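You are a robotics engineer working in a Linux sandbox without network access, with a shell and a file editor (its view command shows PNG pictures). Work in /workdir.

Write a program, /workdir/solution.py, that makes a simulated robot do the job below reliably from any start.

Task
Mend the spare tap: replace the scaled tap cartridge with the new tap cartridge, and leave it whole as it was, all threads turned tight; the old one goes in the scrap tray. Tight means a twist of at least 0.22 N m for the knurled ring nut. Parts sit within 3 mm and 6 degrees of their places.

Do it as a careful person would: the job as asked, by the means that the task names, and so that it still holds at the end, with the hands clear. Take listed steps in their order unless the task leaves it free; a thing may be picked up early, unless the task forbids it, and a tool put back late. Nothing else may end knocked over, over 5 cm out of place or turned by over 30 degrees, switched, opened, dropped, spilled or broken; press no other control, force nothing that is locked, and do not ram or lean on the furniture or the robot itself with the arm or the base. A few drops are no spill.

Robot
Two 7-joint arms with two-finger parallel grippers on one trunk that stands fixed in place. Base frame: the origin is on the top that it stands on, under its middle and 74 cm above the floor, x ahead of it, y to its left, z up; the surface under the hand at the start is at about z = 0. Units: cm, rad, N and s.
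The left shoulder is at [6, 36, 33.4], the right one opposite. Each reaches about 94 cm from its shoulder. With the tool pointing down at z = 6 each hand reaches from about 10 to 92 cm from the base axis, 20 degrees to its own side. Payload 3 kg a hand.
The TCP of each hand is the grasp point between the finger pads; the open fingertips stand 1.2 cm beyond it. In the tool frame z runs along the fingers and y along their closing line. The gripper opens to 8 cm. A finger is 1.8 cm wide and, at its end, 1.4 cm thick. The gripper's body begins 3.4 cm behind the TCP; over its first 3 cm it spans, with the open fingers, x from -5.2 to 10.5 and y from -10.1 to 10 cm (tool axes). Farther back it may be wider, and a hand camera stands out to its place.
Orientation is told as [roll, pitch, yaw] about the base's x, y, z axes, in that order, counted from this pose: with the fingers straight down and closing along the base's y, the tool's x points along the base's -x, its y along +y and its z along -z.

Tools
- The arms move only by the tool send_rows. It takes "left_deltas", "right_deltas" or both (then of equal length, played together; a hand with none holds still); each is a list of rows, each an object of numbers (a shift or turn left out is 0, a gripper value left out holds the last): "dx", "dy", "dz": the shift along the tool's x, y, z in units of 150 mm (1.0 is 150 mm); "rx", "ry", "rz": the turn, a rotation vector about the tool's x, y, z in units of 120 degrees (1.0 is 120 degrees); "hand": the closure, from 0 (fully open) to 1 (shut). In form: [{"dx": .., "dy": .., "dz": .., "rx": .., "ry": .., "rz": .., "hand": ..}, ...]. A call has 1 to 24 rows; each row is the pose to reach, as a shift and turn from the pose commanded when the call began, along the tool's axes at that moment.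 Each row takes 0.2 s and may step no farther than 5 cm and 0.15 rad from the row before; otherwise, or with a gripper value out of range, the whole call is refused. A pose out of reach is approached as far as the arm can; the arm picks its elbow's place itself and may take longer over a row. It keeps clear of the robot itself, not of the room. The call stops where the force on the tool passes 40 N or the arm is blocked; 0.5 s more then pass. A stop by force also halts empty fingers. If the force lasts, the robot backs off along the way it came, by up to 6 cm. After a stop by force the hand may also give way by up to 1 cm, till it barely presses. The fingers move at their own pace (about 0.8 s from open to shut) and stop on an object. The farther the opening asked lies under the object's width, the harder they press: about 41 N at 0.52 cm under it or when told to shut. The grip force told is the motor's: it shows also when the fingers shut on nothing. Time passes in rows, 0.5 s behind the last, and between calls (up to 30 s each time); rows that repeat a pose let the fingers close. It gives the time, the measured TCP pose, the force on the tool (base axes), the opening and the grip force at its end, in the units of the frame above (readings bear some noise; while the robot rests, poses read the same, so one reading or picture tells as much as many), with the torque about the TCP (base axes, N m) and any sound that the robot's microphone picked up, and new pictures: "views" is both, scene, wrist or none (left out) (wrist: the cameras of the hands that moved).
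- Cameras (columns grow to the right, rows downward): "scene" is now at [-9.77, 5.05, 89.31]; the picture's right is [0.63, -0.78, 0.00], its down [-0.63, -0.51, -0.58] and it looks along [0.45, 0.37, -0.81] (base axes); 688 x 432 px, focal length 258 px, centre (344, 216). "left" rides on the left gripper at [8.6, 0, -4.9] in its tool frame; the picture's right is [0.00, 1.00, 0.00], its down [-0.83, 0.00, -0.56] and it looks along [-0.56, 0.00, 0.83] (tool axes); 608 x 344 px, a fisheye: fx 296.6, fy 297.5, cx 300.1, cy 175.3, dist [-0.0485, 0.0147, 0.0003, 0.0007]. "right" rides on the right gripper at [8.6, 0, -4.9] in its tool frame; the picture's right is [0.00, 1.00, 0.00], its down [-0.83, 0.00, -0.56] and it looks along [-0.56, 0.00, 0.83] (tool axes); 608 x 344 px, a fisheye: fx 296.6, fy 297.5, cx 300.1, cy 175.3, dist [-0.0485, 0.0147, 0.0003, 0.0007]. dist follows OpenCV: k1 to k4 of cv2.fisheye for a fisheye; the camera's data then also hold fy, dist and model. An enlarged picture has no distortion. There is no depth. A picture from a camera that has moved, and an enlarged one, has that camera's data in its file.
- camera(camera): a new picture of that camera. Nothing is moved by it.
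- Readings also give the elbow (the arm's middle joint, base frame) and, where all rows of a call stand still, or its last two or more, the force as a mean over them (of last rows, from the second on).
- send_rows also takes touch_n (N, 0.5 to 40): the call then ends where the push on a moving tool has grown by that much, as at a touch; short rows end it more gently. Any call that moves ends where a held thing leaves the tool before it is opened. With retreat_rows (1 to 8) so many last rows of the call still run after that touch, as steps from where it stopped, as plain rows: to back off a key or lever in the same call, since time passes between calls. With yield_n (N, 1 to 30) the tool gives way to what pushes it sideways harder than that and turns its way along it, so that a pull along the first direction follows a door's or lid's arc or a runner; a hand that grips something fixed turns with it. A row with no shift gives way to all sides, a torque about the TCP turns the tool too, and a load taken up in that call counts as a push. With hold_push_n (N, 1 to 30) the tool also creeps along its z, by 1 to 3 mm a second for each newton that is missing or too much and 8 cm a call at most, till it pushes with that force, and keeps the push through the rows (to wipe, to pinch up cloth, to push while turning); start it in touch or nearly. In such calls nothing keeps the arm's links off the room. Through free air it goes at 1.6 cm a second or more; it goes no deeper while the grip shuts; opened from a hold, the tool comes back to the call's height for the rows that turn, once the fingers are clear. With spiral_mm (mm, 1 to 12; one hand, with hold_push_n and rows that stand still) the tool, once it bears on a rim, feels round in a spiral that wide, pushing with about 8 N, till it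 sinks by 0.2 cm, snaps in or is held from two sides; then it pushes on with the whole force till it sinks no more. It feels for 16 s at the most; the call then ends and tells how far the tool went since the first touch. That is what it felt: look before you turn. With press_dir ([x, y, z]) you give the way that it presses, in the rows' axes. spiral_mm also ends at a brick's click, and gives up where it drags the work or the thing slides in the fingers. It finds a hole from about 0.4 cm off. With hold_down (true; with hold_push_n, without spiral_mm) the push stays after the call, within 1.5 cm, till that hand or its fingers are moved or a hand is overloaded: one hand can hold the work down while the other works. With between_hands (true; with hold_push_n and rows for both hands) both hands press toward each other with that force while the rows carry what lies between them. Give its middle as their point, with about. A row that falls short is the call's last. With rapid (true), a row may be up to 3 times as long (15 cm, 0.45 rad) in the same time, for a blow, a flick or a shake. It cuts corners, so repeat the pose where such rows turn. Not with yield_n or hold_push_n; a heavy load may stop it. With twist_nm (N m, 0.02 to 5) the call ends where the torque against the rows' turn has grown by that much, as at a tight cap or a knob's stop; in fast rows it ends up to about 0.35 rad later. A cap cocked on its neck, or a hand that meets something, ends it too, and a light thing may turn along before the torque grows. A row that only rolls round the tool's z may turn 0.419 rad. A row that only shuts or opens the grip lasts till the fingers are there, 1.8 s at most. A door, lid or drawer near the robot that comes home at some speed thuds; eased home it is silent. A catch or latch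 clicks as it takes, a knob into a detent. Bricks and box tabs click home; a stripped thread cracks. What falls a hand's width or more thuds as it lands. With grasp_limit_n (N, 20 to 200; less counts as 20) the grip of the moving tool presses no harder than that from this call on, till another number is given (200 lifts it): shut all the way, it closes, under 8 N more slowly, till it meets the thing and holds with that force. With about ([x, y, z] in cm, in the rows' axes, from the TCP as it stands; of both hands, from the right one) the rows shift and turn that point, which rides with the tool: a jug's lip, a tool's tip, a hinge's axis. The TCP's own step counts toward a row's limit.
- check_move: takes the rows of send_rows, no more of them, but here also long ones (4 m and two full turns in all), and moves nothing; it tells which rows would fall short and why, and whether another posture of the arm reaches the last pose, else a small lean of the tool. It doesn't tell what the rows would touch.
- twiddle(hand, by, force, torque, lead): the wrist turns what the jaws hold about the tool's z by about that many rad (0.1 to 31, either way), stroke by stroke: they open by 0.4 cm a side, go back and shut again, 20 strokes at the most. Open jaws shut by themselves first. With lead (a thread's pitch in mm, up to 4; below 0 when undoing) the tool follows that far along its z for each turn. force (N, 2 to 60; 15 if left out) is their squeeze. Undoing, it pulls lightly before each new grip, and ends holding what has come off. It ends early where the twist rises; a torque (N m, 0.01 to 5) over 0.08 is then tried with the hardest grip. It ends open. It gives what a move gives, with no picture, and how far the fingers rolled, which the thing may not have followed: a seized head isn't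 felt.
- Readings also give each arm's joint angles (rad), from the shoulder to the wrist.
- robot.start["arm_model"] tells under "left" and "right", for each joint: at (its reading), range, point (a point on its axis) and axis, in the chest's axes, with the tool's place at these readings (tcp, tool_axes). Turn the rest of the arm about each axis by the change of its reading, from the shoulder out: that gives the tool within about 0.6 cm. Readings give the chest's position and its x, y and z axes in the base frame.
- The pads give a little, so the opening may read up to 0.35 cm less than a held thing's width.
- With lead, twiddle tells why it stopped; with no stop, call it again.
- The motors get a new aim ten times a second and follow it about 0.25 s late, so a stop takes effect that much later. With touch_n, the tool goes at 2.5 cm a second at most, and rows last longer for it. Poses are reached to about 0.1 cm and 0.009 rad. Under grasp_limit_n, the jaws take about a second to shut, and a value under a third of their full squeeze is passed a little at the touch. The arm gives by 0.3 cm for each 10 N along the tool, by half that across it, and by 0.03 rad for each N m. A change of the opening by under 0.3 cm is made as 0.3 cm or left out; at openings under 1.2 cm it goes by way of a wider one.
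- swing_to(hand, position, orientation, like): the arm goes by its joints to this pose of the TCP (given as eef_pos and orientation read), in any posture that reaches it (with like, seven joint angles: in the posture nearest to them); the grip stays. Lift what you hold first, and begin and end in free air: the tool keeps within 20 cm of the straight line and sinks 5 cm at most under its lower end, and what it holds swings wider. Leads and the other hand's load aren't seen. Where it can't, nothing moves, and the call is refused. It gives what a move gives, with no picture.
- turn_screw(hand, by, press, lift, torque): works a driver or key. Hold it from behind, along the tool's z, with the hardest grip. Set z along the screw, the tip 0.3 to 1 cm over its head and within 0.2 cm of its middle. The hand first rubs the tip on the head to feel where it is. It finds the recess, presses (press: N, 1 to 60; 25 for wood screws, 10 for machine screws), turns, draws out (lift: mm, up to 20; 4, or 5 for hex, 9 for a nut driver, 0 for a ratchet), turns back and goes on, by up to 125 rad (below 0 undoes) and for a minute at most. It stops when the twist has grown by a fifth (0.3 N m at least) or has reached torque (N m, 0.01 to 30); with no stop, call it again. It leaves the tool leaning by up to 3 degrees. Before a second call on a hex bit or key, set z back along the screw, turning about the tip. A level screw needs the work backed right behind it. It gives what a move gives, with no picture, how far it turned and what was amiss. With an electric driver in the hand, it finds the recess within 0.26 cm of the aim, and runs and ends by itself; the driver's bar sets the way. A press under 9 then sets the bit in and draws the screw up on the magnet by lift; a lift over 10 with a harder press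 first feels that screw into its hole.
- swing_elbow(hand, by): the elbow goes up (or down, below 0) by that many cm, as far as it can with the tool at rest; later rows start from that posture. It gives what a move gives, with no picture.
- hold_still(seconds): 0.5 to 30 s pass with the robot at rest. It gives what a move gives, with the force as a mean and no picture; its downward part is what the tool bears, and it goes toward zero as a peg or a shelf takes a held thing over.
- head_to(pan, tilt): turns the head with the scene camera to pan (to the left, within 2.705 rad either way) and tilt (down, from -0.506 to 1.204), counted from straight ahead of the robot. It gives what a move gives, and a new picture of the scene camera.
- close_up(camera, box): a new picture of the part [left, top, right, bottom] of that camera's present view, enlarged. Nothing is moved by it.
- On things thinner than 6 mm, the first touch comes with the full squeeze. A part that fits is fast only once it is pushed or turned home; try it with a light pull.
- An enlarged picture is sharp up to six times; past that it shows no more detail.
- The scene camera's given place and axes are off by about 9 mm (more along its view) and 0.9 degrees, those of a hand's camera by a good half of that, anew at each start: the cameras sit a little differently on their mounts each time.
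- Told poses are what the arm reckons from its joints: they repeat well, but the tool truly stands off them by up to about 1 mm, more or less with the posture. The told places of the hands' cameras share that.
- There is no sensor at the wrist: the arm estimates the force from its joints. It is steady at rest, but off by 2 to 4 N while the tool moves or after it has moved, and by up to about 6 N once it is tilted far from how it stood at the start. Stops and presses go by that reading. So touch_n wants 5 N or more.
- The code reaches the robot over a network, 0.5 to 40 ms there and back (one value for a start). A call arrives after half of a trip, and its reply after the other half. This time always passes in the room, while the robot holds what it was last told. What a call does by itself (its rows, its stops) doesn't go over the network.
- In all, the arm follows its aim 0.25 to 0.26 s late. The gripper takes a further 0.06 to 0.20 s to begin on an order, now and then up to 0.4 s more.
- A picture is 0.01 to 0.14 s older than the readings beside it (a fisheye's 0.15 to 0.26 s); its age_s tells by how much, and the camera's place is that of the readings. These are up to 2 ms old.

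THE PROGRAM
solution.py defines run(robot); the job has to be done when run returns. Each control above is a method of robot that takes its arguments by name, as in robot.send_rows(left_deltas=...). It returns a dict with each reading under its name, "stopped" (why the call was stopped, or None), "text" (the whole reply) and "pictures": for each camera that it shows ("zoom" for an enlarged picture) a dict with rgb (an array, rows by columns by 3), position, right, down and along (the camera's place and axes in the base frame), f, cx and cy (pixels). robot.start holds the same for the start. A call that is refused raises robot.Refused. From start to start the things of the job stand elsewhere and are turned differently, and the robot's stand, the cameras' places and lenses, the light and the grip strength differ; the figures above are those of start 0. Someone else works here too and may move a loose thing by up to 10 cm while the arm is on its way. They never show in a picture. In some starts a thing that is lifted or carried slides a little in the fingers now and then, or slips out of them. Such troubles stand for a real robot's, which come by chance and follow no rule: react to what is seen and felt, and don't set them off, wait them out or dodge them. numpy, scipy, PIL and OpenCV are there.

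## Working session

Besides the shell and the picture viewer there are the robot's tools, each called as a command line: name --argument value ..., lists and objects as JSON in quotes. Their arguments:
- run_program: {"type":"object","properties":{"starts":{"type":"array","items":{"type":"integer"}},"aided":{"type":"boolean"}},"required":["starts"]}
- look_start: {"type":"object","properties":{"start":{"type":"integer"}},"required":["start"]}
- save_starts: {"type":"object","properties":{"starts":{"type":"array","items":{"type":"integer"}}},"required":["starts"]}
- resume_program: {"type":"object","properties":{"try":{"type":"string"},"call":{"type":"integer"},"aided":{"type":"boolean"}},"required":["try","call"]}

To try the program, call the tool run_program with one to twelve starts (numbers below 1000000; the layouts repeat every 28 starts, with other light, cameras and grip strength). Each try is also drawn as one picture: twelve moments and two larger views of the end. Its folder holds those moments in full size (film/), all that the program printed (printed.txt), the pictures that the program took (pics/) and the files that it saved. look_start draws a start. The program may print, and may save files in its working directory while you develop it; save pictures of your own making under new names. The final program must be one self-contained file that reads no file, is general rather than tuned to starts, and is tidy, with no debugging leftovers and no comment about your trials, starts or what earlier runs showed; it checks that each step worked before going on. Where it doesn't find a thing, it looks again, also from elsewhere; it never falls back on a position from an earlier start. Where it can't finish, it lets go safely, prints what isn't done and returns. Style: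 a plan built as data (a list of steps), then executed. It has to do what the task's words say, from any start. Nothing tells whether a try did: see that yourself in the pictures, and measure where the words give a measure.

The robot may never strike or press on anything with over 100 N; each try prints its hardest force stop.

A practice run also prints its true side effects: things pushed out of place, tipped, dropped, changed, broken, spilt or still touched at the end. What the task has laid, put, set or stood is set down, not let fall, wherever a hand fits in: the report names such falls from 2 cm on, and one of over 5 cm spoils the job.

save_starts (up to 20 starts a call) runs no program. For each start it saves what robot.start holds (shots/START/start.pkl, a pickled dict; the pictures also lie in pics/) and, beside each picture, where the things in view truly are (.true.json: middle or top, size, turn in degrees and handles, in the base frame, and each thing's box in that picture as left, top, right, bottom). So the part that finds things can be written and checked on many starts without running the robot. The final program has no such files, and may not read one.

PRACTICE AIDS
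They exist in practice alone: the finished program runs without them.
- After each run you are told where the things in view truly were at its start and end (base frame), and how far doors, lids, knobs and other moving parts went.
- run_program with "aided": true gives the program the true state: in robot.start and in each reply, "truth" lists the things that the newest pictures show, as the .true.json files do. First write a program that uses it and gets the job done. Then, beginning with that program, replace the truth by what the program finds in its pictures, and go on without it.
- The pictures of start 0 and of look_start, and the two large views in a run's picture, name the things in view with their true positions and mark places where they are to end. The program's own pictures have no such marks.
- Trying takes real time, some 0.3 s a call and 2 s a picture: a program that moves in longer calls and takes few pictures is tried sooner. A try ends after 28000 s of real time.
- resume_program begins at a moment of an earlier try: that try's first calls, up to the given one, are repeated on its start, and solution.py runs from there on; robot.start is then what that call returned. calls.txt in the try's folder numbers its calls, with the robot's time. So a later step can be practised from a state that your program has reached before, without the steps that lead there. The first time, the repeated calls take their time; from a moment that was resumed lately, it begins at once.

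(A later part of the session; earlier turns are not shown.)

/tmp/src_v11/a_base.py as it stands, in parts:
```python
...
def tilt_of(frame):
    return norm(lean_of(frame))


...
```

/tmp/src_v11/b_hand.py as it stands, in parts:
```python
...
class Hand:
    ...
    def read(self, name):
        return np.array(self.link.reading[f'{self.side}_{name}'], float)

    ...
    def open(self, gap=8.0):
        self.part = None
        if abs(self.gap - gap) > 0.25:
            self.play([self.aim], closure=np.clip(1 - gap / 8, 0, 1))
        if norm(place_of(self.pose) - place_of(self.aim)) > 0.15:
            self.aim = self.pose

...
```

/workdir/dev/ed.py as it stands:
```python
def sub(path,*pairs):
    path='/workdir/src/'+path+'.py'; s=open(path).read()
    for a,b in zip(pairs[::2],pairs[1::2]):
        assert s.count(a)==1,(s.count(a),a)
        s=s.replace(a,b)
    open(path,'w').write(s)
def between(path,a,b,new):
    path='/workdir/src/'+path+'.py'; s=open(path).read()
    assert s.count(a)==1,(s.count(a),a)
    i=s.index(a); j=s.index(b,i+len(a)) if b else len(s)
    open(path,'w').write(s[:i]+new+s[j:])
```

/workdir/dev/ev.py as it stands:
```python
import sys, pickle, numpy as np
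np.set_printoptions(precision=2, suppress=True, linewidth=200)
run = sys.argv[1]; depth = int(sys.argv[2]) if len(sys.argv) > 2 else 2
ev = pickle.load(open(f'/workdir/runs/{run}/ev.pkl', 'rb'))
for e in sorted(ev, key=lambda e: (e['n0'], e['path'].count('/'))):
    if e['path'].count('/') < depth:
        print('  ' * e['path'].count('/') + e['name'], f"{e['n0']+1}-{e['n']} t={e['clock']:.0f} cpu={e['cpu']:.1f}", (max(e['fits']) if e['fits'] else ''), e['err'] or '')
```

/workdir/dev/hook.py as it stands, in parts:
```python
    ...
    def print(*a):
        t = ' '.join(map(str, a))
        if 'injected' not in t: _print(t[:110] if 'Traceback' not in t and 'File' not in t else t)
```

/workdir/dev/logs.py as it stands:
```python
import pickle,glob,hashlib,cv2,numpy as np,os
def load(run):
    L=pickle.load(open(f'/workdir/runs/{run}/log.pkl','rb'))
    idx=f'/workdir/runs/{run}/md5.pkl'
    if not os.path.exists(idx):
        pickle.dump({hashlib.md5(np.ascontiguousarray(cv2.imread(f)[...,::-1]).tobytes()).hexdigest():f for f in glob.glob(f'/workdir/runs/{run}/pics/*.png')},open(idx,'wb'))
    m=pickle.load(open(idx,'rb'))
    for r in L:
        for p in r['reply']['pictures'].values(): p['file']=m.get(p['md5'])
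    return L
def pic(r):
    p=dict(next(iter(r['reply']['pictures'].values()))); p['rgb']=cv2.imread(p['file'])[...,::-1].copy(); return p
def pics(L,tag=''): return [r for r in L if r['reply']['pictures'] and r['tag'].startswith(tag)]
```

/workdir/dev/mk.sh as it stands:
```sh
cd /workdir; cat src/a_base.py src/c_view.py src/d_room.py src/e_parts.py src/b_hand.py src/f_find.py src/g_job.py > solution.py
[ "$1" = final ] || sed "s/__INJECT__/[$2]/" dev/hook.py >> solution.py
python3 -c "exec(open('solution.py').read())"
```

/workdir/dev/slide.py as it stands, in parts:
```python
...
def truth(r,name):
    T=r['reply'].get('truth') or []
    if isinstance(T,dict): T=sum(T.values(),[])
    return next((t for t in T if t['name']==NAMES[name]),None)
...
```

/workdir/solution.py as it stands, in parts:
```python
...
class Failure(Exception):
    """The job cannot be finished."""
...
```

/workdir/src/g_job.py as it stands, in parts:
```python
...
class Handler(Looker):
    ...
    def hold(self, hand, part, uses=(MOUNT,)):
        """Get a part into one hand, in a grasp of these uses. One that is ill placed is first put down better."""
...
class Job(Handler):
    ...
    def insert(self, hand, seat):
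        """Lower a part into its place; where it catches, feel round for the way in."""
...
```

resume_program --try "039_start119" --call 155 --aided true

```text
start 119: the program ran to its end; ended at 1097 s after 646 calls; force stops 0; side effects: none; picture: runs/042_start119/film.png
truly, at the start (base frame, cm): new tap cartridge middle [42.6, 39.9, 4.2], turned -25.0 degrees; tap handle middle [35.5, 28.9, 15.0], turned -90.0 degrees; dome cover middle [35.5, 25.5, 12.3], turned -90.0 degrees; scrap tray top [24.6, 13.8, 0.4], turned -16.0 degrees; filter housing middle [39.1, 69.0, 6.9], turned -90.0 degrees; filter housing middle [30.3, 69.0, 6.9], turned -90.0 degrees; pump unit middle [52.5, -9.5, 7.6], turned -90.0 degrees; leaflet middle [56.8, 17.4, 13.3], turned -89.0 degrees; filter housing middle [21.5, 69.0, 6.9], turned -90.0 degrees; turned pump stand middle [52.5, -9.5, 5.0], turned -90.0 degrees; soap flask middle [43.5, -11.5, 5.6], turned -90.0 degrees
truly, at the end (base frame, cm): new tap cartridge middle [42.6, 39.9, 4.2], turned -25.0 degrees; tap handle middle [40.0, 9.1, 1.7], turned -179.0 degrees; knurled ring nut middle [25.2, 28.7, 1.2], turned -4.0 degrees; dome cover middle [14.5, 6.0, 1.1], turned -60.0 degrees; scrap tray top [24.6, 13.8, 0.4], turned -16.0 degrees; scrap tray middle [24.6, 13.8, 1.1], turned -16.0 degrees; brush pot middle [28.5, -3.0, 2.4], turned -90.0 degrees; leaflet middle [56.8, 17.4, 13.3], turned -89.0 degrees; filter housing middle [21.5, 69.0, 6.9], turned -90.0 degrees; filter housing middle [30.3, 69.0, 6.9], turned -90.0 degrees; pump head middle [27.0, -13.8, 1.1], turned -90.0 degrees; filter housing middle [39.1, 69.0, 6.9], turned -90.0 degrees; pump collar middle [35.0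, -13.0, 1.0], turned -90.0 degrees; soap flask middle [43.5, -11.5, 5.6], turned -90.0 degrees
unscrew the ring nut: the right hand was held up: out of reach
unscrew the ring nut: the ring nut left the fingers
unscrew the ring nut: the ring nut has been moved
unscrew the ring nut: the ring nut left the fingers
unscrew the ring nut: the left hand finds no way
unscrew the ring nut: the ring nut left the fingers
DRAG ring n 404 [21.9, -6.5, 1.9] t90 -> [18.6, -6.6, 1.9] t90 [np.float64(7.5)]
unscrew the ring nut: the ring nut left the fingers
The tap is mended.
real 1006
```

```bash
cd /workdir && cat > dev/track.py <<'E'
"""Where a part truly was, whenever that changed."""
exec(open('/workdir/dev/env.py').read())
import slide
L=load(sys.argv[1]); last=None
for r in L:
    t=slide.truth(r,sys.argv[2]); s=r['reply'].get('stopped') or ''
    if 'held thing' in s: print(r['n'],'LEFT','/'.join(x.split(':')[0] for x in r['tag'].split('/')[-2:]))
    if t and r['name'] in('camera','close_up') and r['state']:
        k=(tuple(t['centre']),t['tilt']); h=r['state']['hands'][r['args']['camera']]
        if last!=k: print(r['n'],k,r['args']['camera'][0],'tilt',round(float(tilt_of(h['pose'])),1),'gap',h['gap'],'/'.join(x.split(':')[0] for x in r['tag'].split('/')[-2:])); last=k
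E
python dev/track.py 042_start119 "ring nut"
```

```text
7 ((16.6, 23.3, 1.2), 180) r tilt 0.3 gap 5.11 search
82 ((16.6, 23.3, 3.2), 180) r tilt 0.0 gap 3.79 set_aside/sight_load
90 ((25.1, 25.8, 5.3), 180) r tilt 0.0 gap 3.77 set_down/sight_load
131 ((25.1, 25.8, 3.2), 180) r tilt 0.4 gap 3.7 set_aside/sight_load
139 ((23.8, 21.2, 6.3), 168) r tilt 0.4 gap 3.7 set_aside/sight_load
146 ((13.2, -10.4, 6.0), 107) r tilt 0.9 gap 3.7 set_down/sight_load
163 ((14.1, -10.8, 1.9), 79) l tilt 0.3 gap 7.99 set_down/search
195 ((14.1, -10.9, 3.9), 79) r tilt 0.3 gap 3.82 set_aside/sight_load
200 ((19.0, -4.4, 5.5), 29) r tilt 0.9 gap 3.82 set_down/sight_load
206 ((18.0, -3.8, 1.2), 0) r tilt 0.9 gap 5.81 locate/sight_part
222 ((18.0, -3.9, 3.1), 0) r tilt 0.2 gap 3.74 set_aside/sight_load
225 LEFT set_aside/travel
234 ((20.4, -1.1, 1.2), 0) r tilt 0.3 gap 5.16 take/search
257 ((15.8, -9.8, 1.2), 0) l tilt 0.2 gap 5.4 grip/sight_part
300 ((15.9, -9.8, 3.2), 0) r tilt 0.2 gap 3.77 set_aside/sight_load
303 LEFT set_aside/travel
312 ((13.7, -7.7, 1.9), 90) r tilt 0.0 gap 5.16 take/search
363 ((13.7, -7.6, 3.8), 90) l tilt 0.1 gap 3.7 set_aside/sight_load
366 LEFT set_aside/travel
379 ((21.9, -6.5, 1.9), 90) r tilt 0.0 gap 5.16 take/search
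427 ((18.6, -6.6, 1.9), 90) r tilt 0.0 gap 5.16 take/search
464 ((18.5, -6.5, 3.9), 90) r tilt 0.2 gap 3.7 set_aside/sight_load
469 ((37.2, 14.8, 6.1), 91) r tilt 0.2 gap 3.7 set_down/sight_load
478 ((37.1, 15.0, 1.9), 90) r tilt 0.0 gap 5.71 set_down/search
505 ((37.1, 15.0, 3.8), 90) r tilt 0.1 gap 3.7 set_aside/sight_load
510 ((25.1, 22.9, 5.8), 90) r tilt 0.1 gap 3.7 set_down/sight_load
519 ((25.2, 23.0, 1.9), 90) r tilt 0.0 gap 5.71 set_down/search
546 ((25.2, 22.9, 3.8), 90) r tilt 0.1 gap 3.7 set_aside/sight_load
557 ((15.9, -10.4, 5.8), 34) r tilt 0.9 gap 3.7 set_down/sight_load
558 LEFT set_aside/set_down
567 ((14.1, -7.2, 1.2), 0) r tilt 0.0 gap 5.16 take/search
604 ((14.1, -7.2, 3.2), 0) r tilt 0.3 gap 3.82 set_aside/sight_load
611 ((25.2, 39.1, 5.1), 0) r tilt 0.3 gap 3.79 set_down/sight_load
617 ((25.2, 39.1, 1.2), 0) r tilt 0.3 gap 5.81 locate/sight_part
634 ((25.2, 39.1, 3.1), 0) r tilt 0.0 gap 3.74 set_aside/sight_load
640 ((25.1, 28.7, 5.2), 1) r tilt 0.0 gap 3.74 set_down/sight_load
646 ((25.2, 28.7, 1.2), 0) r tilt 0.0 gap 5.76 locate/sight_part
```

```bash
cd /workdir && python - <<'E'
import sys; sys.path.insert(0,'dev')
from ed import sub
sub('g_job', """        self.hold(self.right, part)
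        scrapped""", """        self.hold(self.right, part, (MOUNT, STAND))
        scrapped""", "for self.setbacks in range(10):", "for self.setbacks in range(14):")
E
cp -r src /tmp/src_v12; sh dev/mk.sh dev "'drop','tilt'"
```

```text
(no output)
```

run_program --starts '[131,132,133,134,135,136,137,138]' --aided true

```text
start 131: the program ran to its end; ended at 1506 s after 1903 calls; force stops 0; side effects: tap worn was dropped, not set down; tap handle was dropped, not set down; tap nut was dropped, not set down; picture: runs/043_start131/film.png
truly, at the start (base frame, cm): new tap cartridge middle [22.7, 24.8, 4.2], turned 177.0 degrees; tap handle middle [35.5, 28.9, 15.0], turned -90.0 degrees; dome cover middle [35.5, 25.5, 12.3], turned -90.0 degrees; scrap tray top [28.7, 6.8, 0.4], turned 2.0 degrees; pump unit middle [52.5, -9.5, 7.6], turned -90.0 degrees; leaflet middle [56.1, 17.2, 13.3], turned -94.0 degrees; filter housing middle [39.1, 69.0, 6.9], turned -90.0 degrees; filter housing middle [30.3, 69.0, 6.9], turned -90.0 degrees; turned pump stand middle [52.5, -9.5, 5.0], turned -90.0 degrees; soap flask middle [43.5, -11.5, 5.6], turned -90.0 degrees; filter housing middle [21.5, 69.0, 6.9], turned -90.0 degrees; brush pot middle [28.5, -3.0, 2.4], turned -90.0 degrees; scrap tray middle [28.7, 6.8, 1.1], turned 2.0 degrees; pump collar middle [35.0, -13.0, 1.0], turned -90.0 degrees
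truly, at the end (base frame, cm): new tap cartridge middle [14.6, 4.6, 4.2], turned 150.0 degrees; tap handle middle [28.0, 31.6, 1.7], turned -150.0 degrees; knurled ring nut middle [36.0, 14.7, 1.2], turned 121.0 degrees; dome cover middle [19.5, 15.0, 1.1], turned -53.0 degrees; scaled tap cartridge middle [13.2, 29.7, 1.8], turned 135.0 degrees; scrap tray top [28.7, 6.7, 0.4], turned 2.0 degrees; pump unit middle [52.5, -9.5, 7.6], turned -90.0 degrees; rail bow middle [52.4, -31.0, 7.5], turned -90.0 degrees; soap flask middle [43.5, -11.5, 5.6], turned -90.0 degrees; turned pump stand middle [52.5, -9.5, 5.0], turned -90.0 degrees; filter housing middle [30.3, 69.0, 6.9], turned -90.0 degrees; filter housing middle [21.5, 69.0, 6.9], turned -90.0 degrees; filter housing middle [39.1, 69.0, 6.9], turned -90.0 degrees; leaflet middle [67.9, -29.5, 13.3], turned -90.0 degrees; pump collar middle [35.0, -13.0, 1.0], turned -90.0 degrees; leaflet middle [56.1, 17.2, 13.3], turned -94.0 degrees
8] t90 -> [15.3, 30.4, 1.8] t90 [np.float64(7.5)]
DRAG scaled 591 [15.3, 30.4, 1.8] t90 -> [13.9, 27.8, 1.9] t90 [np.float64(7.5)]
scaled: no hand can get at the scaled cartridge
DRAG scaled 609 [13.9, 27.8, 1.9] t90 -> [13.9, 28.0, 1.9] t90 [np.float64(7.5)]
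DRAG scaled 622 [13.9, 28.0, 1.9] t90 -> [13.6, 28.9, 1.8] t90 [np.float64(7.5)]
scaled: no hand can get at the scaled cartridge
DRAG scaled 637 [13.6, 28.9, 1.8] t90 -> [14.1, 27.7, 1.8] t90 [np.float64(7.5)]
DRAG scaled 655 [14.1, 27.7, 1.8] t90 -> [15.1, 27.2, 1.6] t90 [np.float64(7.5)]
scaled: no hand can get at the scaled cartridge
DRAG scaled 675 [15.1, 27.2, 1.6] t90 -> [13.2, 29.7, 1.8] t90 [np.float64(7.5)]
DRAG scaled 693 [13.2, 29.7, 1.8] t90 -> [13.2, 29.7, 1.8] t90 []
scaled: no hand can get at the scaled cartridge
DRAG scaled 745 [13.2, 29.7, 1.8] t90 -> [13.2, 29.7, 1.8] t90 []
DRAG scaled 809 [13.2, 29.7, 1.8] t90 -> [13.2, 29.7, 1.8] t90 []
scaled: no hand can get at the scaled cartridge
DRAG scaled 885 [13.2, 29.7, 1.8] t90 -> [13.2, 29.7, 1.8] t90 []
DRAG scaled 931 [13.2, 29.7, 1.8] t90 -> [13.2, 29.7, 1.8] t90 []
scaled: no hand can get at the scaled cartridge
DRAG scaled 1013 [13.2, 29.7, 1.8] t90 -> [13.2, 29.7, 1.8] t90 []
DRAG scaled 1071 [13.2, 29.7, 1.8] t90 -> [13.2, 29.7, 1.8] t90 []
scaled: no hand can get at the scaled cartridge
DRAG scaled 1137 [13.2, 29.7, 1.8] t90 -> [13.2, 29.7, 1.8] t90 []
DRAG scaled 1205 [13.2, 29.7, 1.8] t90 -> [13.2, 29.7, 1.8] t90 []
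scaled: no hand can get at the scaled cartridge
DRAG scaled 1261 [13.2, 29.7, 1.8] t90 -> [13.2, 29.7, 1.8] t90 []
DRAG scaled 1309 [13.2, 29.7, 1.8] t90 -> [13.2, 29.7, 1.8] t90 []
scaled: no hand can get at the scaled cartridge
DRAG scaled 1381 [13.2, 29.7, 1.8] t90 -> [13.2, 29.7, 1.8] t90 []
DRAG scaled 1449 [13.2, 29.7, 1.8] t90 -> [13.2, 29.7, 1.8] t90 []
scaled: no hand can get at the scaled cartridge
DRAG scaled 1531 [13.2, 29.7, 1.8] t90 -> [13.2, 29.7, 1.8] t90 []
DRAG scaled 1581 [13.2, 29.7, 1.8] t90 -> [13.2, 29.7, 1.8] t90 []
scaled: no hand can get at the scaled cartridge
DRAG scaled 1645 [13.2, 29.7, 1.8] t90 -> [13.2, 29.7, 1.8] t90 []
DRAG scaled 1703 [13.2, 29.7, 1.8] t90 -> [13.2, 29.7, 1.8] t90 []
scaled: no hand can get at the scaled cartridge
DRAG scaled 1775 [13.2, 29.7, 1.8] t90 -> [13.2, 29.7, 1.8] t90 []
DRAG scaled 1821 [13.2, 29.7, 1.8] t90 -> [13.2, 29.7, 1.8] t90 []
scaled: no hand can get at the scaled cartridge
FAILED scaled it went wrong too often 1901
The tap is mended.
real 3439

start 132: the program ran to its end; ended at 1240 s after 899 calls; force stops 0; side effects: none; picture: runs/043_start132/film.png
truly, at the start (base frame, cm): new tap cartridge middle [23.5, 38.5, 4.2], turned -17.0 degrees; tap handle middle [35.5, 28.9, 15.0], turned -90.0 degrees; dome cover middle [35.5, 25.5, 12.3], turned -90.0 degrees; scrap tray top [23.8, 15.0, 0.4], turned 14.0 degrees; pump unit middle [52.5, -9.5, 7.6], turned -90.0 degrees; turned pump stand middle [52.5, -9.5, 5.0], turned -90.0 degrees; soap flask middle [43.5, -11.5, 5.6], turned -90.0 degrees; leaflet middle [56.8, 27.9, 13.3], turned -94.0 degrees; brush pot middle [28.5, -3.0, 2.4], turned -90.0 degrees; pump collar middle [35.0, -13.0, 1.0], turned -90.0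 degrees
truly, at the end (base frame, cm): new tap cartridge middle [38.5, -4.4, 4.2], turned 180.0 degrees; tap handle middle [11.9, -4.5, 1.7], turned 53.0 degrees; knurled ring nut middle [35.7, 7.5, 1.2], turned 144.0 degrees; dome cover middle [14.6, 6.0, 1.1], turned 119.0 degrees; scaled tap cartridge middle [23.7, 14.8, 4.6], turned -60.0 degrees; scrap tray top [23.8, 15.0, 0.4], turned 14.0 degrees; scrap tray middle [23.8, 15.0, 1.1], turned 14.0 degrees; brush pot middle [28.5, -3.0, 2.4], turned -90.0 degrees; pump head middle [27.0, -13.8, 1.1], turned -90.0 degrees; pump collar middle [35.0, -13.0, 1.0], turned -90.0 degrees; soap flask middle [43.5, -11.5, 5.6], turned -90.0 degrees; leaflet middle [56.8, 27.9, 13.3], turned -94.0 degrees; pump unit middle [52.5, -9.5, 7.6], turned -90.0 degrees; turned pump stand middle [52.5, -9.5, 5.0], turned -90.0 degrees; filter housing middle [30.3, 69.0, 6.9], turned -90.0 degrees; filter housing middle [21.5, 69.0, 6.9], turned -90.0 degrees
new: the new cartridge left the fingers
new: the new cartridge did not come to rest
new: the new cartridge did not come to rest
DRAG new ca 174 [6.0, 0.5, 1.6] t90 -> [8.7, 0.3, 1.8] t90 [np.float64(7.5)]
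DRAG new ca 252 [8.7, 0.3, 1.8] t90 -> [9.2, -1.7, 1.9] t90 [np.float64(6.0)]
new: no hand can get at the new cartridge
DRAG new ca 303 [9.2, -1.7, 1.9] t90 -> [12.8, -8.1, 1.9] t90 [np.float64(7.5)]
new: the new cartridge left the fingers
INJ tilt handle 511 -> [37.7, 7.2, 1.6] t90
INJ tilt dome c 685 -> [14.4, 6.0, 1.1] t0
INJ tilt ring n 784 -> [35.0, 7.3, 1.2] t0
INJ drop scaled 853 -> [35.4, 25.5, 10.8] t0
The tap is mended.
real 1960

start 133: the program ran to its end; ended at 1862 s after 1245 calls; force stops 2, the hardest at 40 N; side effects: tap nut was dropped, not set down; tap worn was dropped, not set down; tap handle was dropped, not set down; picture: runs/043_start133/film.png
truly, at the start (base frame, cm): new tap cartridge middle [26.6, 29.0, 4.2], turned -82.0 degrees; tap handle middle [35.5, 23.9, 15.0], turned -90.0 degrees; dome cover middle [35.5, 20.5, 12.3], turned -90.0 degrees; scrap tray top [32.8, 7.1, 0.4], turned -29.0 degrees; leaflet middle [67.9, -34.5, 13.3], turned -90.0 degrees; rail bow middle [52.4, -36.0, 7.5], turned -90.0 degrees; filter housing middle [39.1, 64.0, 6.9], turned -90.0 degrees; filter housing middle [30.3, 64.0, 6.9], turned -90.0 degrees; leaflet middle [59.9, 28.6, 13.3], turned -110.0 degrees; pump unit middle [52.5, -14.5, 7.6], turned -90.0 degrees; long drilled block middle [52.5, -36.0, 1.7], turned -90.0 degrees; filter housing middle [21.5, 64.0, 6.9], turned -90.0 degrees; turned pump stand middle [52.5, -14.5, 5.0], turned -90.0 degrees
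truly, at the end (base frame, cm): new tap cartridge middle [17.3, 4.1, 4.2], turned -90.0 degrees; tap handle middle [15.7, 20.3, 1.7], turned -60.0 degrees; knurled ring nut middle [16.0, 11.5, 1.2], turned -179.0 degrees; dome cover middle [26.1, 30.6, 1.1], turned 172.0 degrees; scaled tap cartridge middle [32.7, 8.3, 2.1], turned 63.0 degrees; scrap tray top [32.8, 7.1, 0.4], turned -29.0 degrees; scrap tray middle [32.8, 7.1, 1.1], turned -29.0 degrees; brush pot middle [28.5, -8.0, 2.4], turned -90.0 degrees; soap flask middle [43.5, -16.5, 5.6], turned -90.0 degrees; pump head middle [27.0, -18.8, 1.1], turned -90.0 degrees; leaflet middle [60.1, 28.7, 13.3], turned -109.0 degrees; pump collar middle [35.0, -18.0, 1.0], turned -90.0 degrees; pump unit middle [53.5, -16.0, 7.6], turned -93.0 degrees; filter housing middle [30.3, 64.0, 6.9], turned -90.0 degrees; filter housing middle [21.5, 64.0, 6.9], turned -90.0 degrees; turned pump stand middle [53.5, -15.9, 5.0], turned -95.0 degrees
INJ drop new ca 75 -> [18.6, 11.8, 4.2] t0
handle: the handle left the fingers
handle: the right hand was held up: stopped in row 3 (right hand): the force on the tool changed by as much as
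handle: the right hand was held up: stopped in row 6 (right hand): the force on the tool changed by as much as
DRAG handle 286 [33.6, 33.3, 1.2] t175 -> [27.4, 36.3, 1.2] t175 [np.float64(7.5)]
INJ tilt dome c 440 -> [25.0, 23.6, 1.1] t0
INJ drop ring n 530 -> [25.0, 18.4, 1.2] t180
DRAG ring n 587 [25.0, 18.4, 1.2] t180 -> [24.4, 18.1, 1.2] t180 [np.float64(3.0)]
DRAG ring n 685 [39.8, -7.9, 1.3] t179 -> [42.2, -3.7, 1.2] t180 [np.float64(7.5)]
ring n: the left hand finds no way
INJ tilt scaled 874 -> [23.6, 16.9, 1.6] t90
scaled: the scaled cartridge left the fingers
scaled: the scaled cartridge is not in the tray
scaled: the scaled cartridge is not in the tray
scaled: the left hand was held up: stopped in row 10 (left hand): the arm was blocked (arm near the other arm)
scaled: the left hand finds no way
The tap is mended.
real 2652

start 134: the program ran to its end; ended at 4219 s after 2249 calls; force stops 2, the hardest at 40 N; side effects: none; picture: runs/043_start134/film.png
truly, at the start (base frame, cm): new tap cartridge middle [26.0, 41.9, 4.2], turned 21.0 degrees; tap handle middle [30.5, 33.9, 15.0], turned -90.0 degrees; dome cover middle [30.5, 30.5, 12.3], turned -90.0 degrees; scrap tray top [31.8, 13.7, 0.4], turned -14.0 degrees; pump unit middle [47.5, -4.5, 7.6], turned -90.0 degrees; leaflet middle [54.8, 22.3, 13.3], turned -91.0 degrees; turned pump stand middle [47.5, -4.5, 5.0], turned -90.0 degrees; soap flask middle [38.5, -6.5, 5.6], turned -90.0 degrees; filter housing middle [34.1, 74.0, 6.9], turned -90.0 degrees; rail bow middle [47.4, -26.0, 7.5], turned -90.0 degrees; leaflet middle [62.9, -24.5, 13.3], turned -90.0 degrees; filter housing middle [25.3, 74.0, 6.9], turned -90.0 degrees; scrap tray middle [31.8, 13.7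, 1.1], turned -14.0 degrees
truly, at the end (base frame, cm): new tap cartridge middle [26.4, 41.3, 4.2], turned 22.0 degrees; tap handle middle [12.0, 1.0, 1.7], turned 73.0 degrees; knurled ring nut middle [12.4, 17.1, 1.2], turned 117.0 degrees; dome cover middle [20.0, 12.5, 1.1], turned 61.0 degrees; scaled tap cartridge middle [30.0, 12.5, 4.6], turned -150.0 degrees; scrap tray top [31.7, 11.9, 0.4], turned -10.0 degrees; scrap tray middle [31.7, 11.9, 1.1], turned -10.0 degrees; brush pot middle [23.5, 2.0, 2.4], turned -90.0 degrees; soap flask middle [38.5, -6.5, 5.6], turned -90.0 degrees; pump unit middle [47.5, -4.5, 7.6], turned -90.0 degrees; pump collar middle [30.0, -8.0, 1.0], turned -90.0 degrees; pump head middle [22.0, -8.8, 1.1], turned -90.0 degrees; turned pump stand middle [47.5, -4.5, 5.0], turned -90.0 degrees; leaflet middle [54.8, 22.3, 13.3], turned -91.0 degrees; caddy base middle [35.6, -24.5, 2.7], turned -90.0 degrees; rail bow middle [47.4, -26.0, 7.5], turned -90.0 degrees
ew ca 389 [26.0, 41.8, 4.2] t0 -> [26.0, 41.8, 4.2] t0 [np.float64(7.5)]
new: no hand can get at the new cartridge
DRAG new ca 416 [26.0, 41.8, 4.2] t0 -> [26.0, 41.8, 4.2] t0 [np.float64(7.5)]
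DRAG new ca 441 [26.0, 41.8, 4.2] t0 -> [26.0, 41.8, 4.2] t0 [np.float64(7.5)]
new: no hand can get at the new cartridge
DRAG new ca 468 [26.0, 41.8, 4.2] t0 -> [26.0, 41.7, 4.2] t0 [np.float64(7.5)]
DRAG new ca 493 [26.0, 41.7, 4.2] t0 -> [26.0, 41.7, 4.2] t0 [np.float64(7.5)]
new: no hand can get at the new cartridge
DRAG new ca 521 [26.0, 41.7, 4.2] t0 -> [26.0, 41.7, 4.2] t0 [np.float64(7.5)]
DRAG new ca 546 [26.0, 41.7, 4.2] t0 -> [26.4, 41.3, 4.2] t0 [np.float64(7.5)]
new: no hand can get at the new cartridge
DRAG new ca 573 [26.4, 41.3, 4.2] t0 -> [26.4, 41.3, 4.2] t0 [np.float64(7.5)]
DRAG new ca 598 [26.4, 41.3, 4.2] t0 -> [26.4, 41.3, 4.2] t0 [np.float64(7.5)]
new: no hand can get at the new cartridge
DRAG new ca 625 [26.4, 41.3, 4.2] t0 -> [26.4, 41.3, 4.2] t0 [np.float64(7.5)]
DRAG new ca 650 [26.4, 41.3, 4.2] t0 -> [26.4, 41.3, 4.2] t0 [np.float64(7.5)]
new: no hand can get at the new cartridge
DRAG new ca 678 [26.4, 41.3, 4.2] t0 -> [26.4, 41.3, 4.2] t0 [np.float64(7.5)]
DRAG new ca 703 [26.4, 41.3, 4.2] t0 -> [26.4, 41.3, 4.2] t0 [np.float64(7.5)]
new: no hand can get at the new cartridge
DRAG new ca 730 [26.4, 41.3, 4.2] t0 -> [26.4, 41.3, 4.2] t0 [np.float64(7.5)]
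DRAG new ca 755 [26.4, 41.3, 4.2] t0 -> [26.4, 41.3, 4.2] t0 [np.float64(7.5)]
new: no hand can get at the new cartridge
FAILED new it went wrong too often 777
INJ tilt handle 806 -> [19.1, 11.3, 1.2] t175
handle: the handle did not come to rest
handle: the handle did not come to rest
INJ drop dome c 1315 -> [21.6, 21.5, 1.1] t0
INJ tilt ring n 1413 -> [12.4, 17.1, 1.2] t0
INJ drop scaled 1487 -> [30.7, 19.7, 3.1] t68
DRAG scaled 1533 [30.7, 19.7, 3.1] t68 -> [29.9, 18.6, 2.9] t70 [np.float64(7.5)]
scaled: the scaled cartridge has been moved
scaled: the scaled cartridge has been moved
scaled: the scaled cartridge has been moved
scaled: the scaled cartridge has been moved
DRAG scaled 1844 [29.9, 18.6, 2.9] t70 -> [29.9, 18.6, 2.9] t70 []
scaled: the scaled cartridge does not stay in one place
scaled: the scaled cartridge has been moved
scaled: the scaled cartridge has been moved
DRAG scaled 1947 [29.9, 18.6, 2.9] t70 -> [29.9, 18.6, 2.9] t70 []
scaled: the scaled cartridge does not sit in the fingers as it should
scaled: the right hand was held up: out of reach
The tap is mended.
real 5620

start 135: the program ran to its end; ended at 4923 s after 17871 calls; force stops 0; side effects: none; picture: runs/043_start135/film.png
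truly, at the start (base frame, cm): new tap cartridge middle [28.1, 46.2, 4.2], turned -149.0 degrees; tap handle middle [30.5, 33.9, 15.0], turned -90.0 degrees; dome cover middle [30.5, 30.5, 12.3], turned -90.0 degrees; scrap tray top [22.9, 16.1, 0.4], turned 6.0 degrees; pump unit middle [47.5, -4.5, 7.6], turned -90.0 degrees; leaflet middle [58.8, 29.9, 13.3], turned -98.0 degrees; turned pump stand middle [47.5, -4.5, 5.0], turned -90.0 degrees; soap flask middle [38.5, -6.5, 5.6], turned -90.0 degrees; rail bow middle [47.4, -26.0, 7.5], turned -90.0 degrees; leaflet middle [62.9, -24.5, 13.3], turned -90.0 degrees; filter housing middle [34.1, 74.0, 6.9], turned -90.0 degrees
truly, at the end (base frame, cm): new tap cartridge middle [33.6, 18.6, 4.2], turned 150.0 degrees; tap handle middle [30.9, 3.6, 1.7], turned -31.0 degrees; knurled ring nut middle [30.5, 30.5, 11.5], turned -90.0 degrees; dome cover middle [31.6, 30.4, 13.6], turned -96.0 degrees; scaled tap cartridge middle [30.3, 30.5, 10.8], turned -90.0 degrees; scrap tray top [22.9, 16.1, 0.4], turned 6.0 degrees; pump unit middle [47.5, -4.5, 7.6], turned -90.0 degrees; rail bow middle [47.4, -26.0, 7.5], turned -90.0 degrees; turned pump stand middle [47.5, -4.5, 5.0], turned -90.0 degrees; leaflet middle [62.9, -24.5, 13.3], turned -90.0 degrees; soap flask middle [38.5, -6.5, 5.6], turned -90.0 degrees; filter housing middle [34.1, 74.0, 6.9], turned -90.0 degrees; filter housing middle [25.3, 74.0, 6.9], turned -90.0 degrees; long drilled block middle [47.5, -26.0, 1.7], turned -90.0 degrees; filter housing middle [16.5, 74.0, 6.9], turned -90.0 degrees; caddy base middle [35.6, -24.5, 2.7], turned -90.0 degrees
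7048 [31.5, 30.0, 13.7] t44 -> [31.5, 30.0, 13.7] t44 []
DRAG dome c 7828 [31.5, 30.0, 13.7] t44 -> [31.5, 30.0, 13.7] t44 []
dome c: no hand can get at the dome cover
DRAG dome c 8936 [31.5, 30.0, 13.7] t44 -> [31.5, 30.0, 13.7] t44 []
DRAG dome c 9716 [31.5, 30.0, 13.7] t44 -> [31.5, 30.0, 13.7] t44 []
dome c: no hand can get at the dome cover
DRAG dome c 10824 [31.5, 30.0, 13.7] t44 -> [31.5, 30.0, 13.7] t44 []
DRAG dome c 11604 [31.5, 30.0, 13.7] t44 -> [31.5, 30.0, 13.7] t44 []
dome c: no hand can get at the dome cover
DRAG dome c 12712 [31.5, 30.0, 13.7] t44 -> [31.5, 30.0, 13.7] t44 []
DRAG dome c 13492 [31.5, 30.0, 13.7] t44 -> [31.5, 30.0, 13.7] t44 []
dome c: no hand can get at the dome cover
DRAG dome c 14600 [31.5, 30.0, 13.7] t44 -> [31.5, 30.0, 13.7] t44 []
DRAG dome c 15380 [31.5, 30.0, 13.7] t44 -> [31.5, 30.0, 13.7] t44 []
dome c: no hand can get at the dome cover
DRAG dome c 16488 [31.5, 30.0, 13.7] t44 -> [31.5, 30.0, 13.7] t44 []
DRAG dome c 17268 [31.5, 30.0, 13.7] t44 -> [31.5, 30.0, 13.7] t44 []
dome c: no hand can get at the dome cover
FAILED dome c it went wrong too often 17694
ring n: the right hand was held up: stopped in row 4 (right hand): the force on the tool changed by as much as
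ring n: the fingers missed the ring nut
ring n: the right hand was held up: stopped in row 3 (right hand): the force on the tool changed by as much as
ring n: the right hand finds no way
ring n: the right hand was held up: stopped in row 3 (right hand): the force on the tool changed by as much as
ring n: the right hand was held up: stopped in row 4 (right hand): the force on the tool changed by as much as
ring n: the fingers missed the ring nut
ring n: the right hand was held up: stopped in row 3 (right hand): the force on the tool changed by as much as
ring n: the fingers missed the ring nut
ring n: the right hand was held up: stopped in row 5 (right hand): the force on the tool changed by as much as
ring n: the right hand was held up: stopped in row 3 (right hand): the force on the tool changed by as much as
ring n: the right hand was held up: stopped in row 4 (right hand): the force on the tool changed by as much as
ring n: the right hand was held up: stopped in row 4 (right hand): the force on the tool changed by as much as
ring n: the right hand was held up: stopped in row 3 (right hand): the force on the tool changed by as much as
FAILED ring n it went wrong too often 17865
Stopped: it went wrong too often. Not done: ring n; scaled
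real 24201

start 136: the program ran to its end; ended at 1889 s after 1245 calls; force stops 1, the hardest at 45 N; side effects: caddy bottle tipped; caddy bottle was pushed out of place; picture: runs/043_start136/film.png
truly, at the start (base frame, cm): new tap cartridge middle [29.4, 43.0, 4.2], turned -71.0 degrees; tap handle middle [35.5, 33.9, 15.0], turned -90.0 degrees; dome cover middle [35.5, 30.5, 12.3], turned -90.0 degrees; scrap tray top [27.6, 17.8, 0.4], turned -28.0 degrees; leaflet middle [54.2, 39.7, 13.3], turned -100.0 degrees; pump unit middle [52.5, -4.5, 7.6], turned -90.0 degrees; filter housing middle [39.1, 74.0, 6.9], turned -90.0 degrees; filter housing middle [30.3, 74.0, 6.9], turned -90.0 degrees; turned pump stand middle [52.5, -4.5, 5.0], turned -90.0 degrees; soap flask middle [43.5, -6.5, 5.6], turned -90.0 degrees; filter housing middle [21.5, 74.0, 6.9], turned -90.0 degrees; brush pot middle [28.5, 2.0, 2.4], turned -90.0 degrees; pump collar middle [35.0, -8.0, 1.0], turned -90.0 degrees; rail bow middle [52.4, -26.0, 7.5], turned -90.0 degrees
truly, at the end (base frame, cm): new tap cartridge middle [16.2, 11.3, 4.2], turned 33.0 degrees; tap handle middle [43.1, 12.6, 1.7], turned -179.0 degrees; knurled ring nut middle [25.1, 32.1, 1.2], turned -5.0 degrees; dome cover middle [13.1, 20.1, 1.1], turned -85.0 degrees; scaled tap cartridge middle [6.1, -3.6, 2.2], turned 171.0 degrees; scrap tray top [9.2, -2.4, 0.4], turned 82.0 degrees; scrap tray middle [9.2, -2.4, 1.1], turned 82.0 degrees; brush pot middle [28.5, 2.0, 2.4], turned -90.0 degrees; knob brush middle [2.0, -14.7, 4.0], turned -94.0 degrees; pump head middle [27.0, -8.8, 1.1], turned -90.0 degrees; pump collar middle [35.1, -5.7, 0.9], turned -89.0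 degrees; soap flask middle [32.7, -11.7, 2.5], turned -64.0 degrees; filter housing middle [30.3, 74.0, 6.9], turned -90.0 degrees; filter housing middle [21.5, 74.0, 6.9], turned -90.0 degrees; filter housing middle [39.1, 74.0, 6.9], turned -90.0 degrees
INJ drop new ca 127 -> [11.5, 46.4, 1.6] t90
new: the left hand was held up: stopped in row 2 (left hand): the force on the tool changed by as much as was 
new: the left hand was held up: stopped in row 16 (left hand): the force on the tool passed its limit at 45 N 
new: the right hand finds no way
INJ tilt handle 284 -> [43.4, 1.0, 1.7] t0
handle: the handle left the fingers
INJ drop dome c 390 -> [40.1, 3.4, 1.1] t0
dome c: the dome cover left the fingers
INJ tilt ring n 529 -> [25.0, 30.5, 1.2] t0
INJ drop scaled 595 -> [28.0, 14.0, 2.0] t90
scaled: the scaled cartridge did not come to rest
scaled: the scaled cartridge did not come to rest
DRAG scaled 691 [43.8, 2.4, 2.4] t86 -> [40.9, 2.4, 2.1] t90 [np.float64(3.0)]
DRAG scaled 721 [40.9, 2.4, 2.1] t90 -> [43.6, 1.2, 2.0] t90 [np.float64(3.0)]
scaled: the left hand was held up: stopped in row 5 (left hand): the force on the tool changed by as much as w
scaled: the right hand was held up: stopped in row 6 (right hand): the force on the tool changed by as much as
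scaled: the right hand was held up: stopped in row 5 (right hand): the force on the tool changed by as much as
scaled: the left hand was held up: stopped in row 6 (left hand): the force on the tool changed by as much as w
scaled: the right hand was held up: stopped in row 4 (right hand): the force on the tool changed by as much as
scaled: the right hand was held up: stopped in row 7 (right hand): the force on the tool changed by as much as
scaled: the right hand was held up: stopped in row 5 (right hand): the force on the tool changed by as much as
scaled: the left hand was held up: stopped in row 5 (left hand): the force on the tool changed by as much as w
scaled: the right hand was held up: stopped in row 5 (right hand): the force on the tool changed by as much as
scaled: the scaled cartridge left the fingers
DRAG scaled 1113 [6.6, -1.9, 2.3] t90 -> [6.4, -2.9, 2.3] t90 [np.float64(7.5)]
DRAG scaled 1171 [6.4, -2.9, 2.3] t90 -> [6.2, -3.6, 2.2] t90 [np.float64(7.5)]
scaled: no hand can get at the scaled cartridge
FAILED scaled it went wrong too often 1243
The tap is mended.
real 2737

start 137: the program ran to its end; ended at 2095 s after 1456 calls; force stops 5, the hardest at 49 N; side effects: filter housing0 tipped; filter housing1 tipped; filter housing0 was pushed out of place; filter housing1 was pushed out of place; picture: runs/043_start137/film.png
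truly, at the start (base frame, cm): new tap cartridge middle [25.4, 55.2, 4.2], turned -154.0 degrees; tap handle middle [35.5, 38.9, 15.0], turned -90.0 degrees; dome cover middle [35.5, 35.5, 12.3], turned -90.0 degrees; scrap tray top [29.3, 19.3, 0.4], turned -34.0 degrees; pump unit middle [52.5, 0.5, 7.6], turned -90.0 degrees; leaflet middle [58.6, 35.1, 13.3], turned -108.0 degrees; soap flask middle [43.5, -1.5, 5.6], turned -90.0 degrees; turned pump stand middle [52.5, 0.5, 5.0], turned -90.0 degrees; filter housing middle [39.1, 79.0, 6.9], turned -90.0 degrees; rail bow middle [52.4, -21.0, 7.5], turned -90.0 degrees; pump collar middle [35.0, -3.0, 1.0], turned -90.0 degrees; brush pot middle [28.5, 7.0, 2.4], turned -90.0 degrees; filter housing middle [30.3, 79.0, 6.9], turned -90.0 degrees; scrap tray middle [29.3, 19.3, 1.1], turned -34.0 degrees; pump head middle [27.0, -3.8, 1.1], turned -90.0 degrees
truly, at the end (base frame, cm): new tap cartridge middle [14.5, 9.8, 4.2], turned -30.0 degrees; tap handle middle [17.5, -2.0, 1.6], turned 141.0 degrees; knurled ring nut middle [35.5, 35.5, 11.7], turned -162.0 degrees; dome cover middle [34.4, 35.6, 13.6], turned 6.0 degrees; scaled tap cartridge middle [35.3, 35.6, 10.8], turned -88.0 degrees; scrap tray top [29.4, 19.3, 0.4], turned -34.0 degrees; rail bow middle [52.4, -21.0, 7.5], turned -90.0 degrees; pump unit middle [52.5, 0.5, 7.6], turned -90.0 degrees; soap flask middle [43.5, -1.5, 5.6], turned -90.0 degrees; leaflet middle [67.9, -19.5, 13.3], turned -90.0 degrees; turned pump stand middle [52.5, 0.5, 5.0], turned -90.0 degrees; long drilled block middle [52.5, -21.0, 1.7], turned -90.0 degrees; caddy base middle [40.6, -19.5, 2.7], turned -90.0 degrees; pump collar middle [35.0, -3.0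, 1.0], turned -90.0 degrees; filter housing middle [39.0, 80.0, 6.9], turned -85.0 degrees
INJ tilt new ca 87 -> [16.4, 3.4, 1.6] t90
INJ tilt handle 208 -> [23.6, 12.0, 1.6] t90
INJ drop dome c 331 -> [34.4, 35.5, 13.6] t43
dome c: the left hand finds no way
DRAG dome c 727 [34.4, 35.5, 13.6] t43 -> [34.4, 35.5, 13.6] t43 []
DRAG dome c 732 [34.4, 35.5, 13.6] t43 -> [34.4, 35.5, 13.6] t43 []
dome c: no hand can get at the dome cover
DRAG dome c 740 [34.4, 35.5, 13.6] t43 -> [34.4, 35.5, 13.6] t43 []
dome c: the left hand was held up: stopped in row 5 (left hand): the force on the tool passed its limit at 40 
dome c: the left hand was held up: stopped in row 24 (left hand): the force on the tool passed its limit at 42
dome c: the left hand was held up: stopped in row 3 (left hand): the force on the tool passed its limit at 49 
dome c: the left hand was held up: stopped in row 18 (left hand): the force on the tool passed its limit at 49
dome c: the left hand was held up: stopped in row 4 (left hand): the force on the tool passed its limit at 40 
FAILED dome c the dome cover was not found 1267
ring n: the fingers missed the ring nut
ring n: the right hand was held up: stopped in row 3 (right hand): the force on the tool changed by as much as
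ring n: the right hand was held up: stopped in row 5 (right hand): the force on the tool changed by as much as
ring n: the fingers missed the ring nut
ring n: the fingers missed the ring nut
ring n: the right hand was held up: stopped in row 3 (right hand): the force on the tool changed by as much as
ring n: the right hand was held up: stopped in row 5 (right hand): the force on the tool changed by as much as
ring n: the right hand was held up: stopped in row 4 (right hand): the force on the tool changed by as much as
ring n: the right hand was held up: stopped in row 4 (right hand): the force on the tool changed by as much as
ring n: the right hand was held up: stopped in row 4 (right hand): the force on the tool changed by as much as
ring n: the right hand was held up: stopped in row 5 (right hand): the force on the tool changed by as much as
ring n: the right hand was held up: stopped in row 4 (right hand): the force on the tool changed by as much as
ring n: the fingers missed the ring nut
ring n: the right hand was held up: stopped in row 3 (right hand): the force on the tool changed by as much as
FAILED ring n it went wrong too often 1451
Stopped: it went wrong too often. Not done: ring n; scaled
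real 2605

start 138: the program ran to its end; ended at 1016 s after 768 calls; force stops 0; side effects: none; picture: runs/043_start138/film.png
truly, at the start (base frame, cm): new tap cartridge middle [23.3, 32.3, 4.2], turned -142.0 degrees; tap handle middle [35.5, 33.9, 15.0], turned -90.0 degrees; dome cover middle [35.5, 30.5, 12.3], turned -90.0 degrees; scrap tray top [25.0, 15.1, 0.4], turned -32.0 degrees; pump unit middle [52.5, -4.5, 7.6], turned -90.0 degrees; turned pump stand middle [52.5, -4.5, 5.0], turned -90.0 degrees; soap flask middle [43.5, -6.5, 5.6], turned -90.0 degrees; filter housing middle [39.1, 74.0, 6.9], turned -90.0 degrees; leaflet middle [55.8, 28.1, 13.3], turned -73.0 degrees; rail bow middle [52.4, -26.0, 7.5], turned -90.0 degrees; pump collar middle [35.0, -8.0, 1.0], turned -90.0 degrees; brush pot middle [28.5, 2.0, 2.4], turned -90.0 degrees; filter housing middle [30.3, 74.0, 6.9], turned -90.0 degrees; pump head middle [27.0, -8.8, 1.1], turned -90.0 degrees; leaflet middle [67.9, -24.5, 13.3], turned -90.0 degrees; filter housing middle [21.5, 74.0, 6.9], turned -90.0 degrees
truly, at the end (base frame, cm): new tap cartridge middle [42.0, 13.2, 4.2], turned 86.0 degrees; tap handle middle [19.6, -0.8, 1.7], turned 156.0 degrees; knurled ring nut middle [11.6, 6.5, 1.9], turned 90.0 degrees; dome cover middle [37.7, 14.8, 1.1], turned -158.0 degrees; scaled tap cartridge middle [22.9, 13.0, 2.3], turned 60.0 degrees; scrap tray top [23.7, 12.2, 0.4], turned -22.0 degrees; scrap tray middle [23.7, 12.2, 1.1], turned -22.0 degrees; brush pot middle [28.5, 2.0, 2.4], turned -90.0 degrees; pump head middle [27.0, -8.8, 1.1], turned -90.0 degrees; soap flask middle [43.5, -6.5, 5.6], turned -90.0 degrees; pump collar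 middle [35.0, -8.0, 1.0], turned -90.0 degrees; pump unit middle [52.5, -4.5, 7.6], turned -90.0 degrees; leaflet middle [56.5, 27.9, 13.3], turned -71.0 degrees; turned pump stand middle [52.5, -4.5, 5.0], turned -90.0 degrees; filter housing middle [30.3, 74.0, 6.9], turned -90.0 degrees; filter housing middle [21.5, 74.0, 6.9], turned -90.0 degrees
INJ tilt new ca 82 -> [40.9, 12.7, 1.6] t90
INJ tilt handle 245 -> [22.6, 18.5, 3.2] t90
DRAG handle 275 [22.6, 18.5, 3.2] t90 -> [22.8, 23.1, 5.3] t90 [np.float64(7.5)]
INJ drop dome c 347 -> [27.1, 24.8, 1.1] t0
INJ drop ring n 439 -> [26.7, 22.2, 1.9] t90
ring n: there is no room for the ring nut
ring n: there is no room for the ring nut
INJ tilt scaled 652 -> [23.3, 19.3, 1.8] t90
DRAG scaled 676 [23.3, 19.3, 1.8] t90 -> [24.2, 21.1, 1.9] t90 [np.float64(4.5)]
The tap is mended.
real 1598
```

```bash
cd /workdir && python - <<'E'
import sys; sys.path.insert(0,'dev')
from ed import sub
sub('b_hand', '''    """The robot with its newest readings."""

''', '''    """The robot with its newest readings."""

    PATIENCE = 1800     # calls, after which the job is given up

''', """        self.heard = ''

    def call(self, name, **arguments):
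""", """        self.heard = ''
        self.calls = 0

    def call(self, name, **arguments):
        self.calls += 1
        if self.calls == self.PATIENCE:
            raise Failure('it takes too long')
""")
sub('g_job', """            with suppress(Setback):
                if self.room.bare""", """            with suppress(Setback, Failure):
                if self.room.bare""")
E
cp -r src /tmp/src_v13; sh dev/mk.sh final && python dev/lint.py; grep -n "pickle\|truth\|INJECT" solution.py; tail -12 solution.py; cp solution.py /tmp/final_v13.py; python dev/ev.py 043_start134 2>&1 | sed -n 7,10p | cut -c1-150
```

```text
unused __post_init__
1953 lines


def run(robot):
    job = Job(robot)
    for number, step in enumerate(PLAN):
        try:
            job.attempt(step)
        except Failure as failure:
            job.give_up()
            print(f'Stopped: {failure}. Not done: ' + '; '.join(rest.title for rest in PLAN[number:]))
            return
    print('The tap is mended.')
take_off:new cartridge 50-75 t=102 cpu=10.1 0.28 Setback('the left hand was held up: stopped in row 2 (left hand): the force on the tool passed its li
  hold:right:new cartridge 50-75 t=102 cpu=10.1 0.28 Setback('the left hand was held up: stopped in row 2 (left hand): the force on the tool passed it
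come_free 76-78 t=106 cpu=0.0  
take_off:new cartridge 79-143 t=259 cpu=79.7 0.46 Setback('no hand can get at the new cartridge')
```

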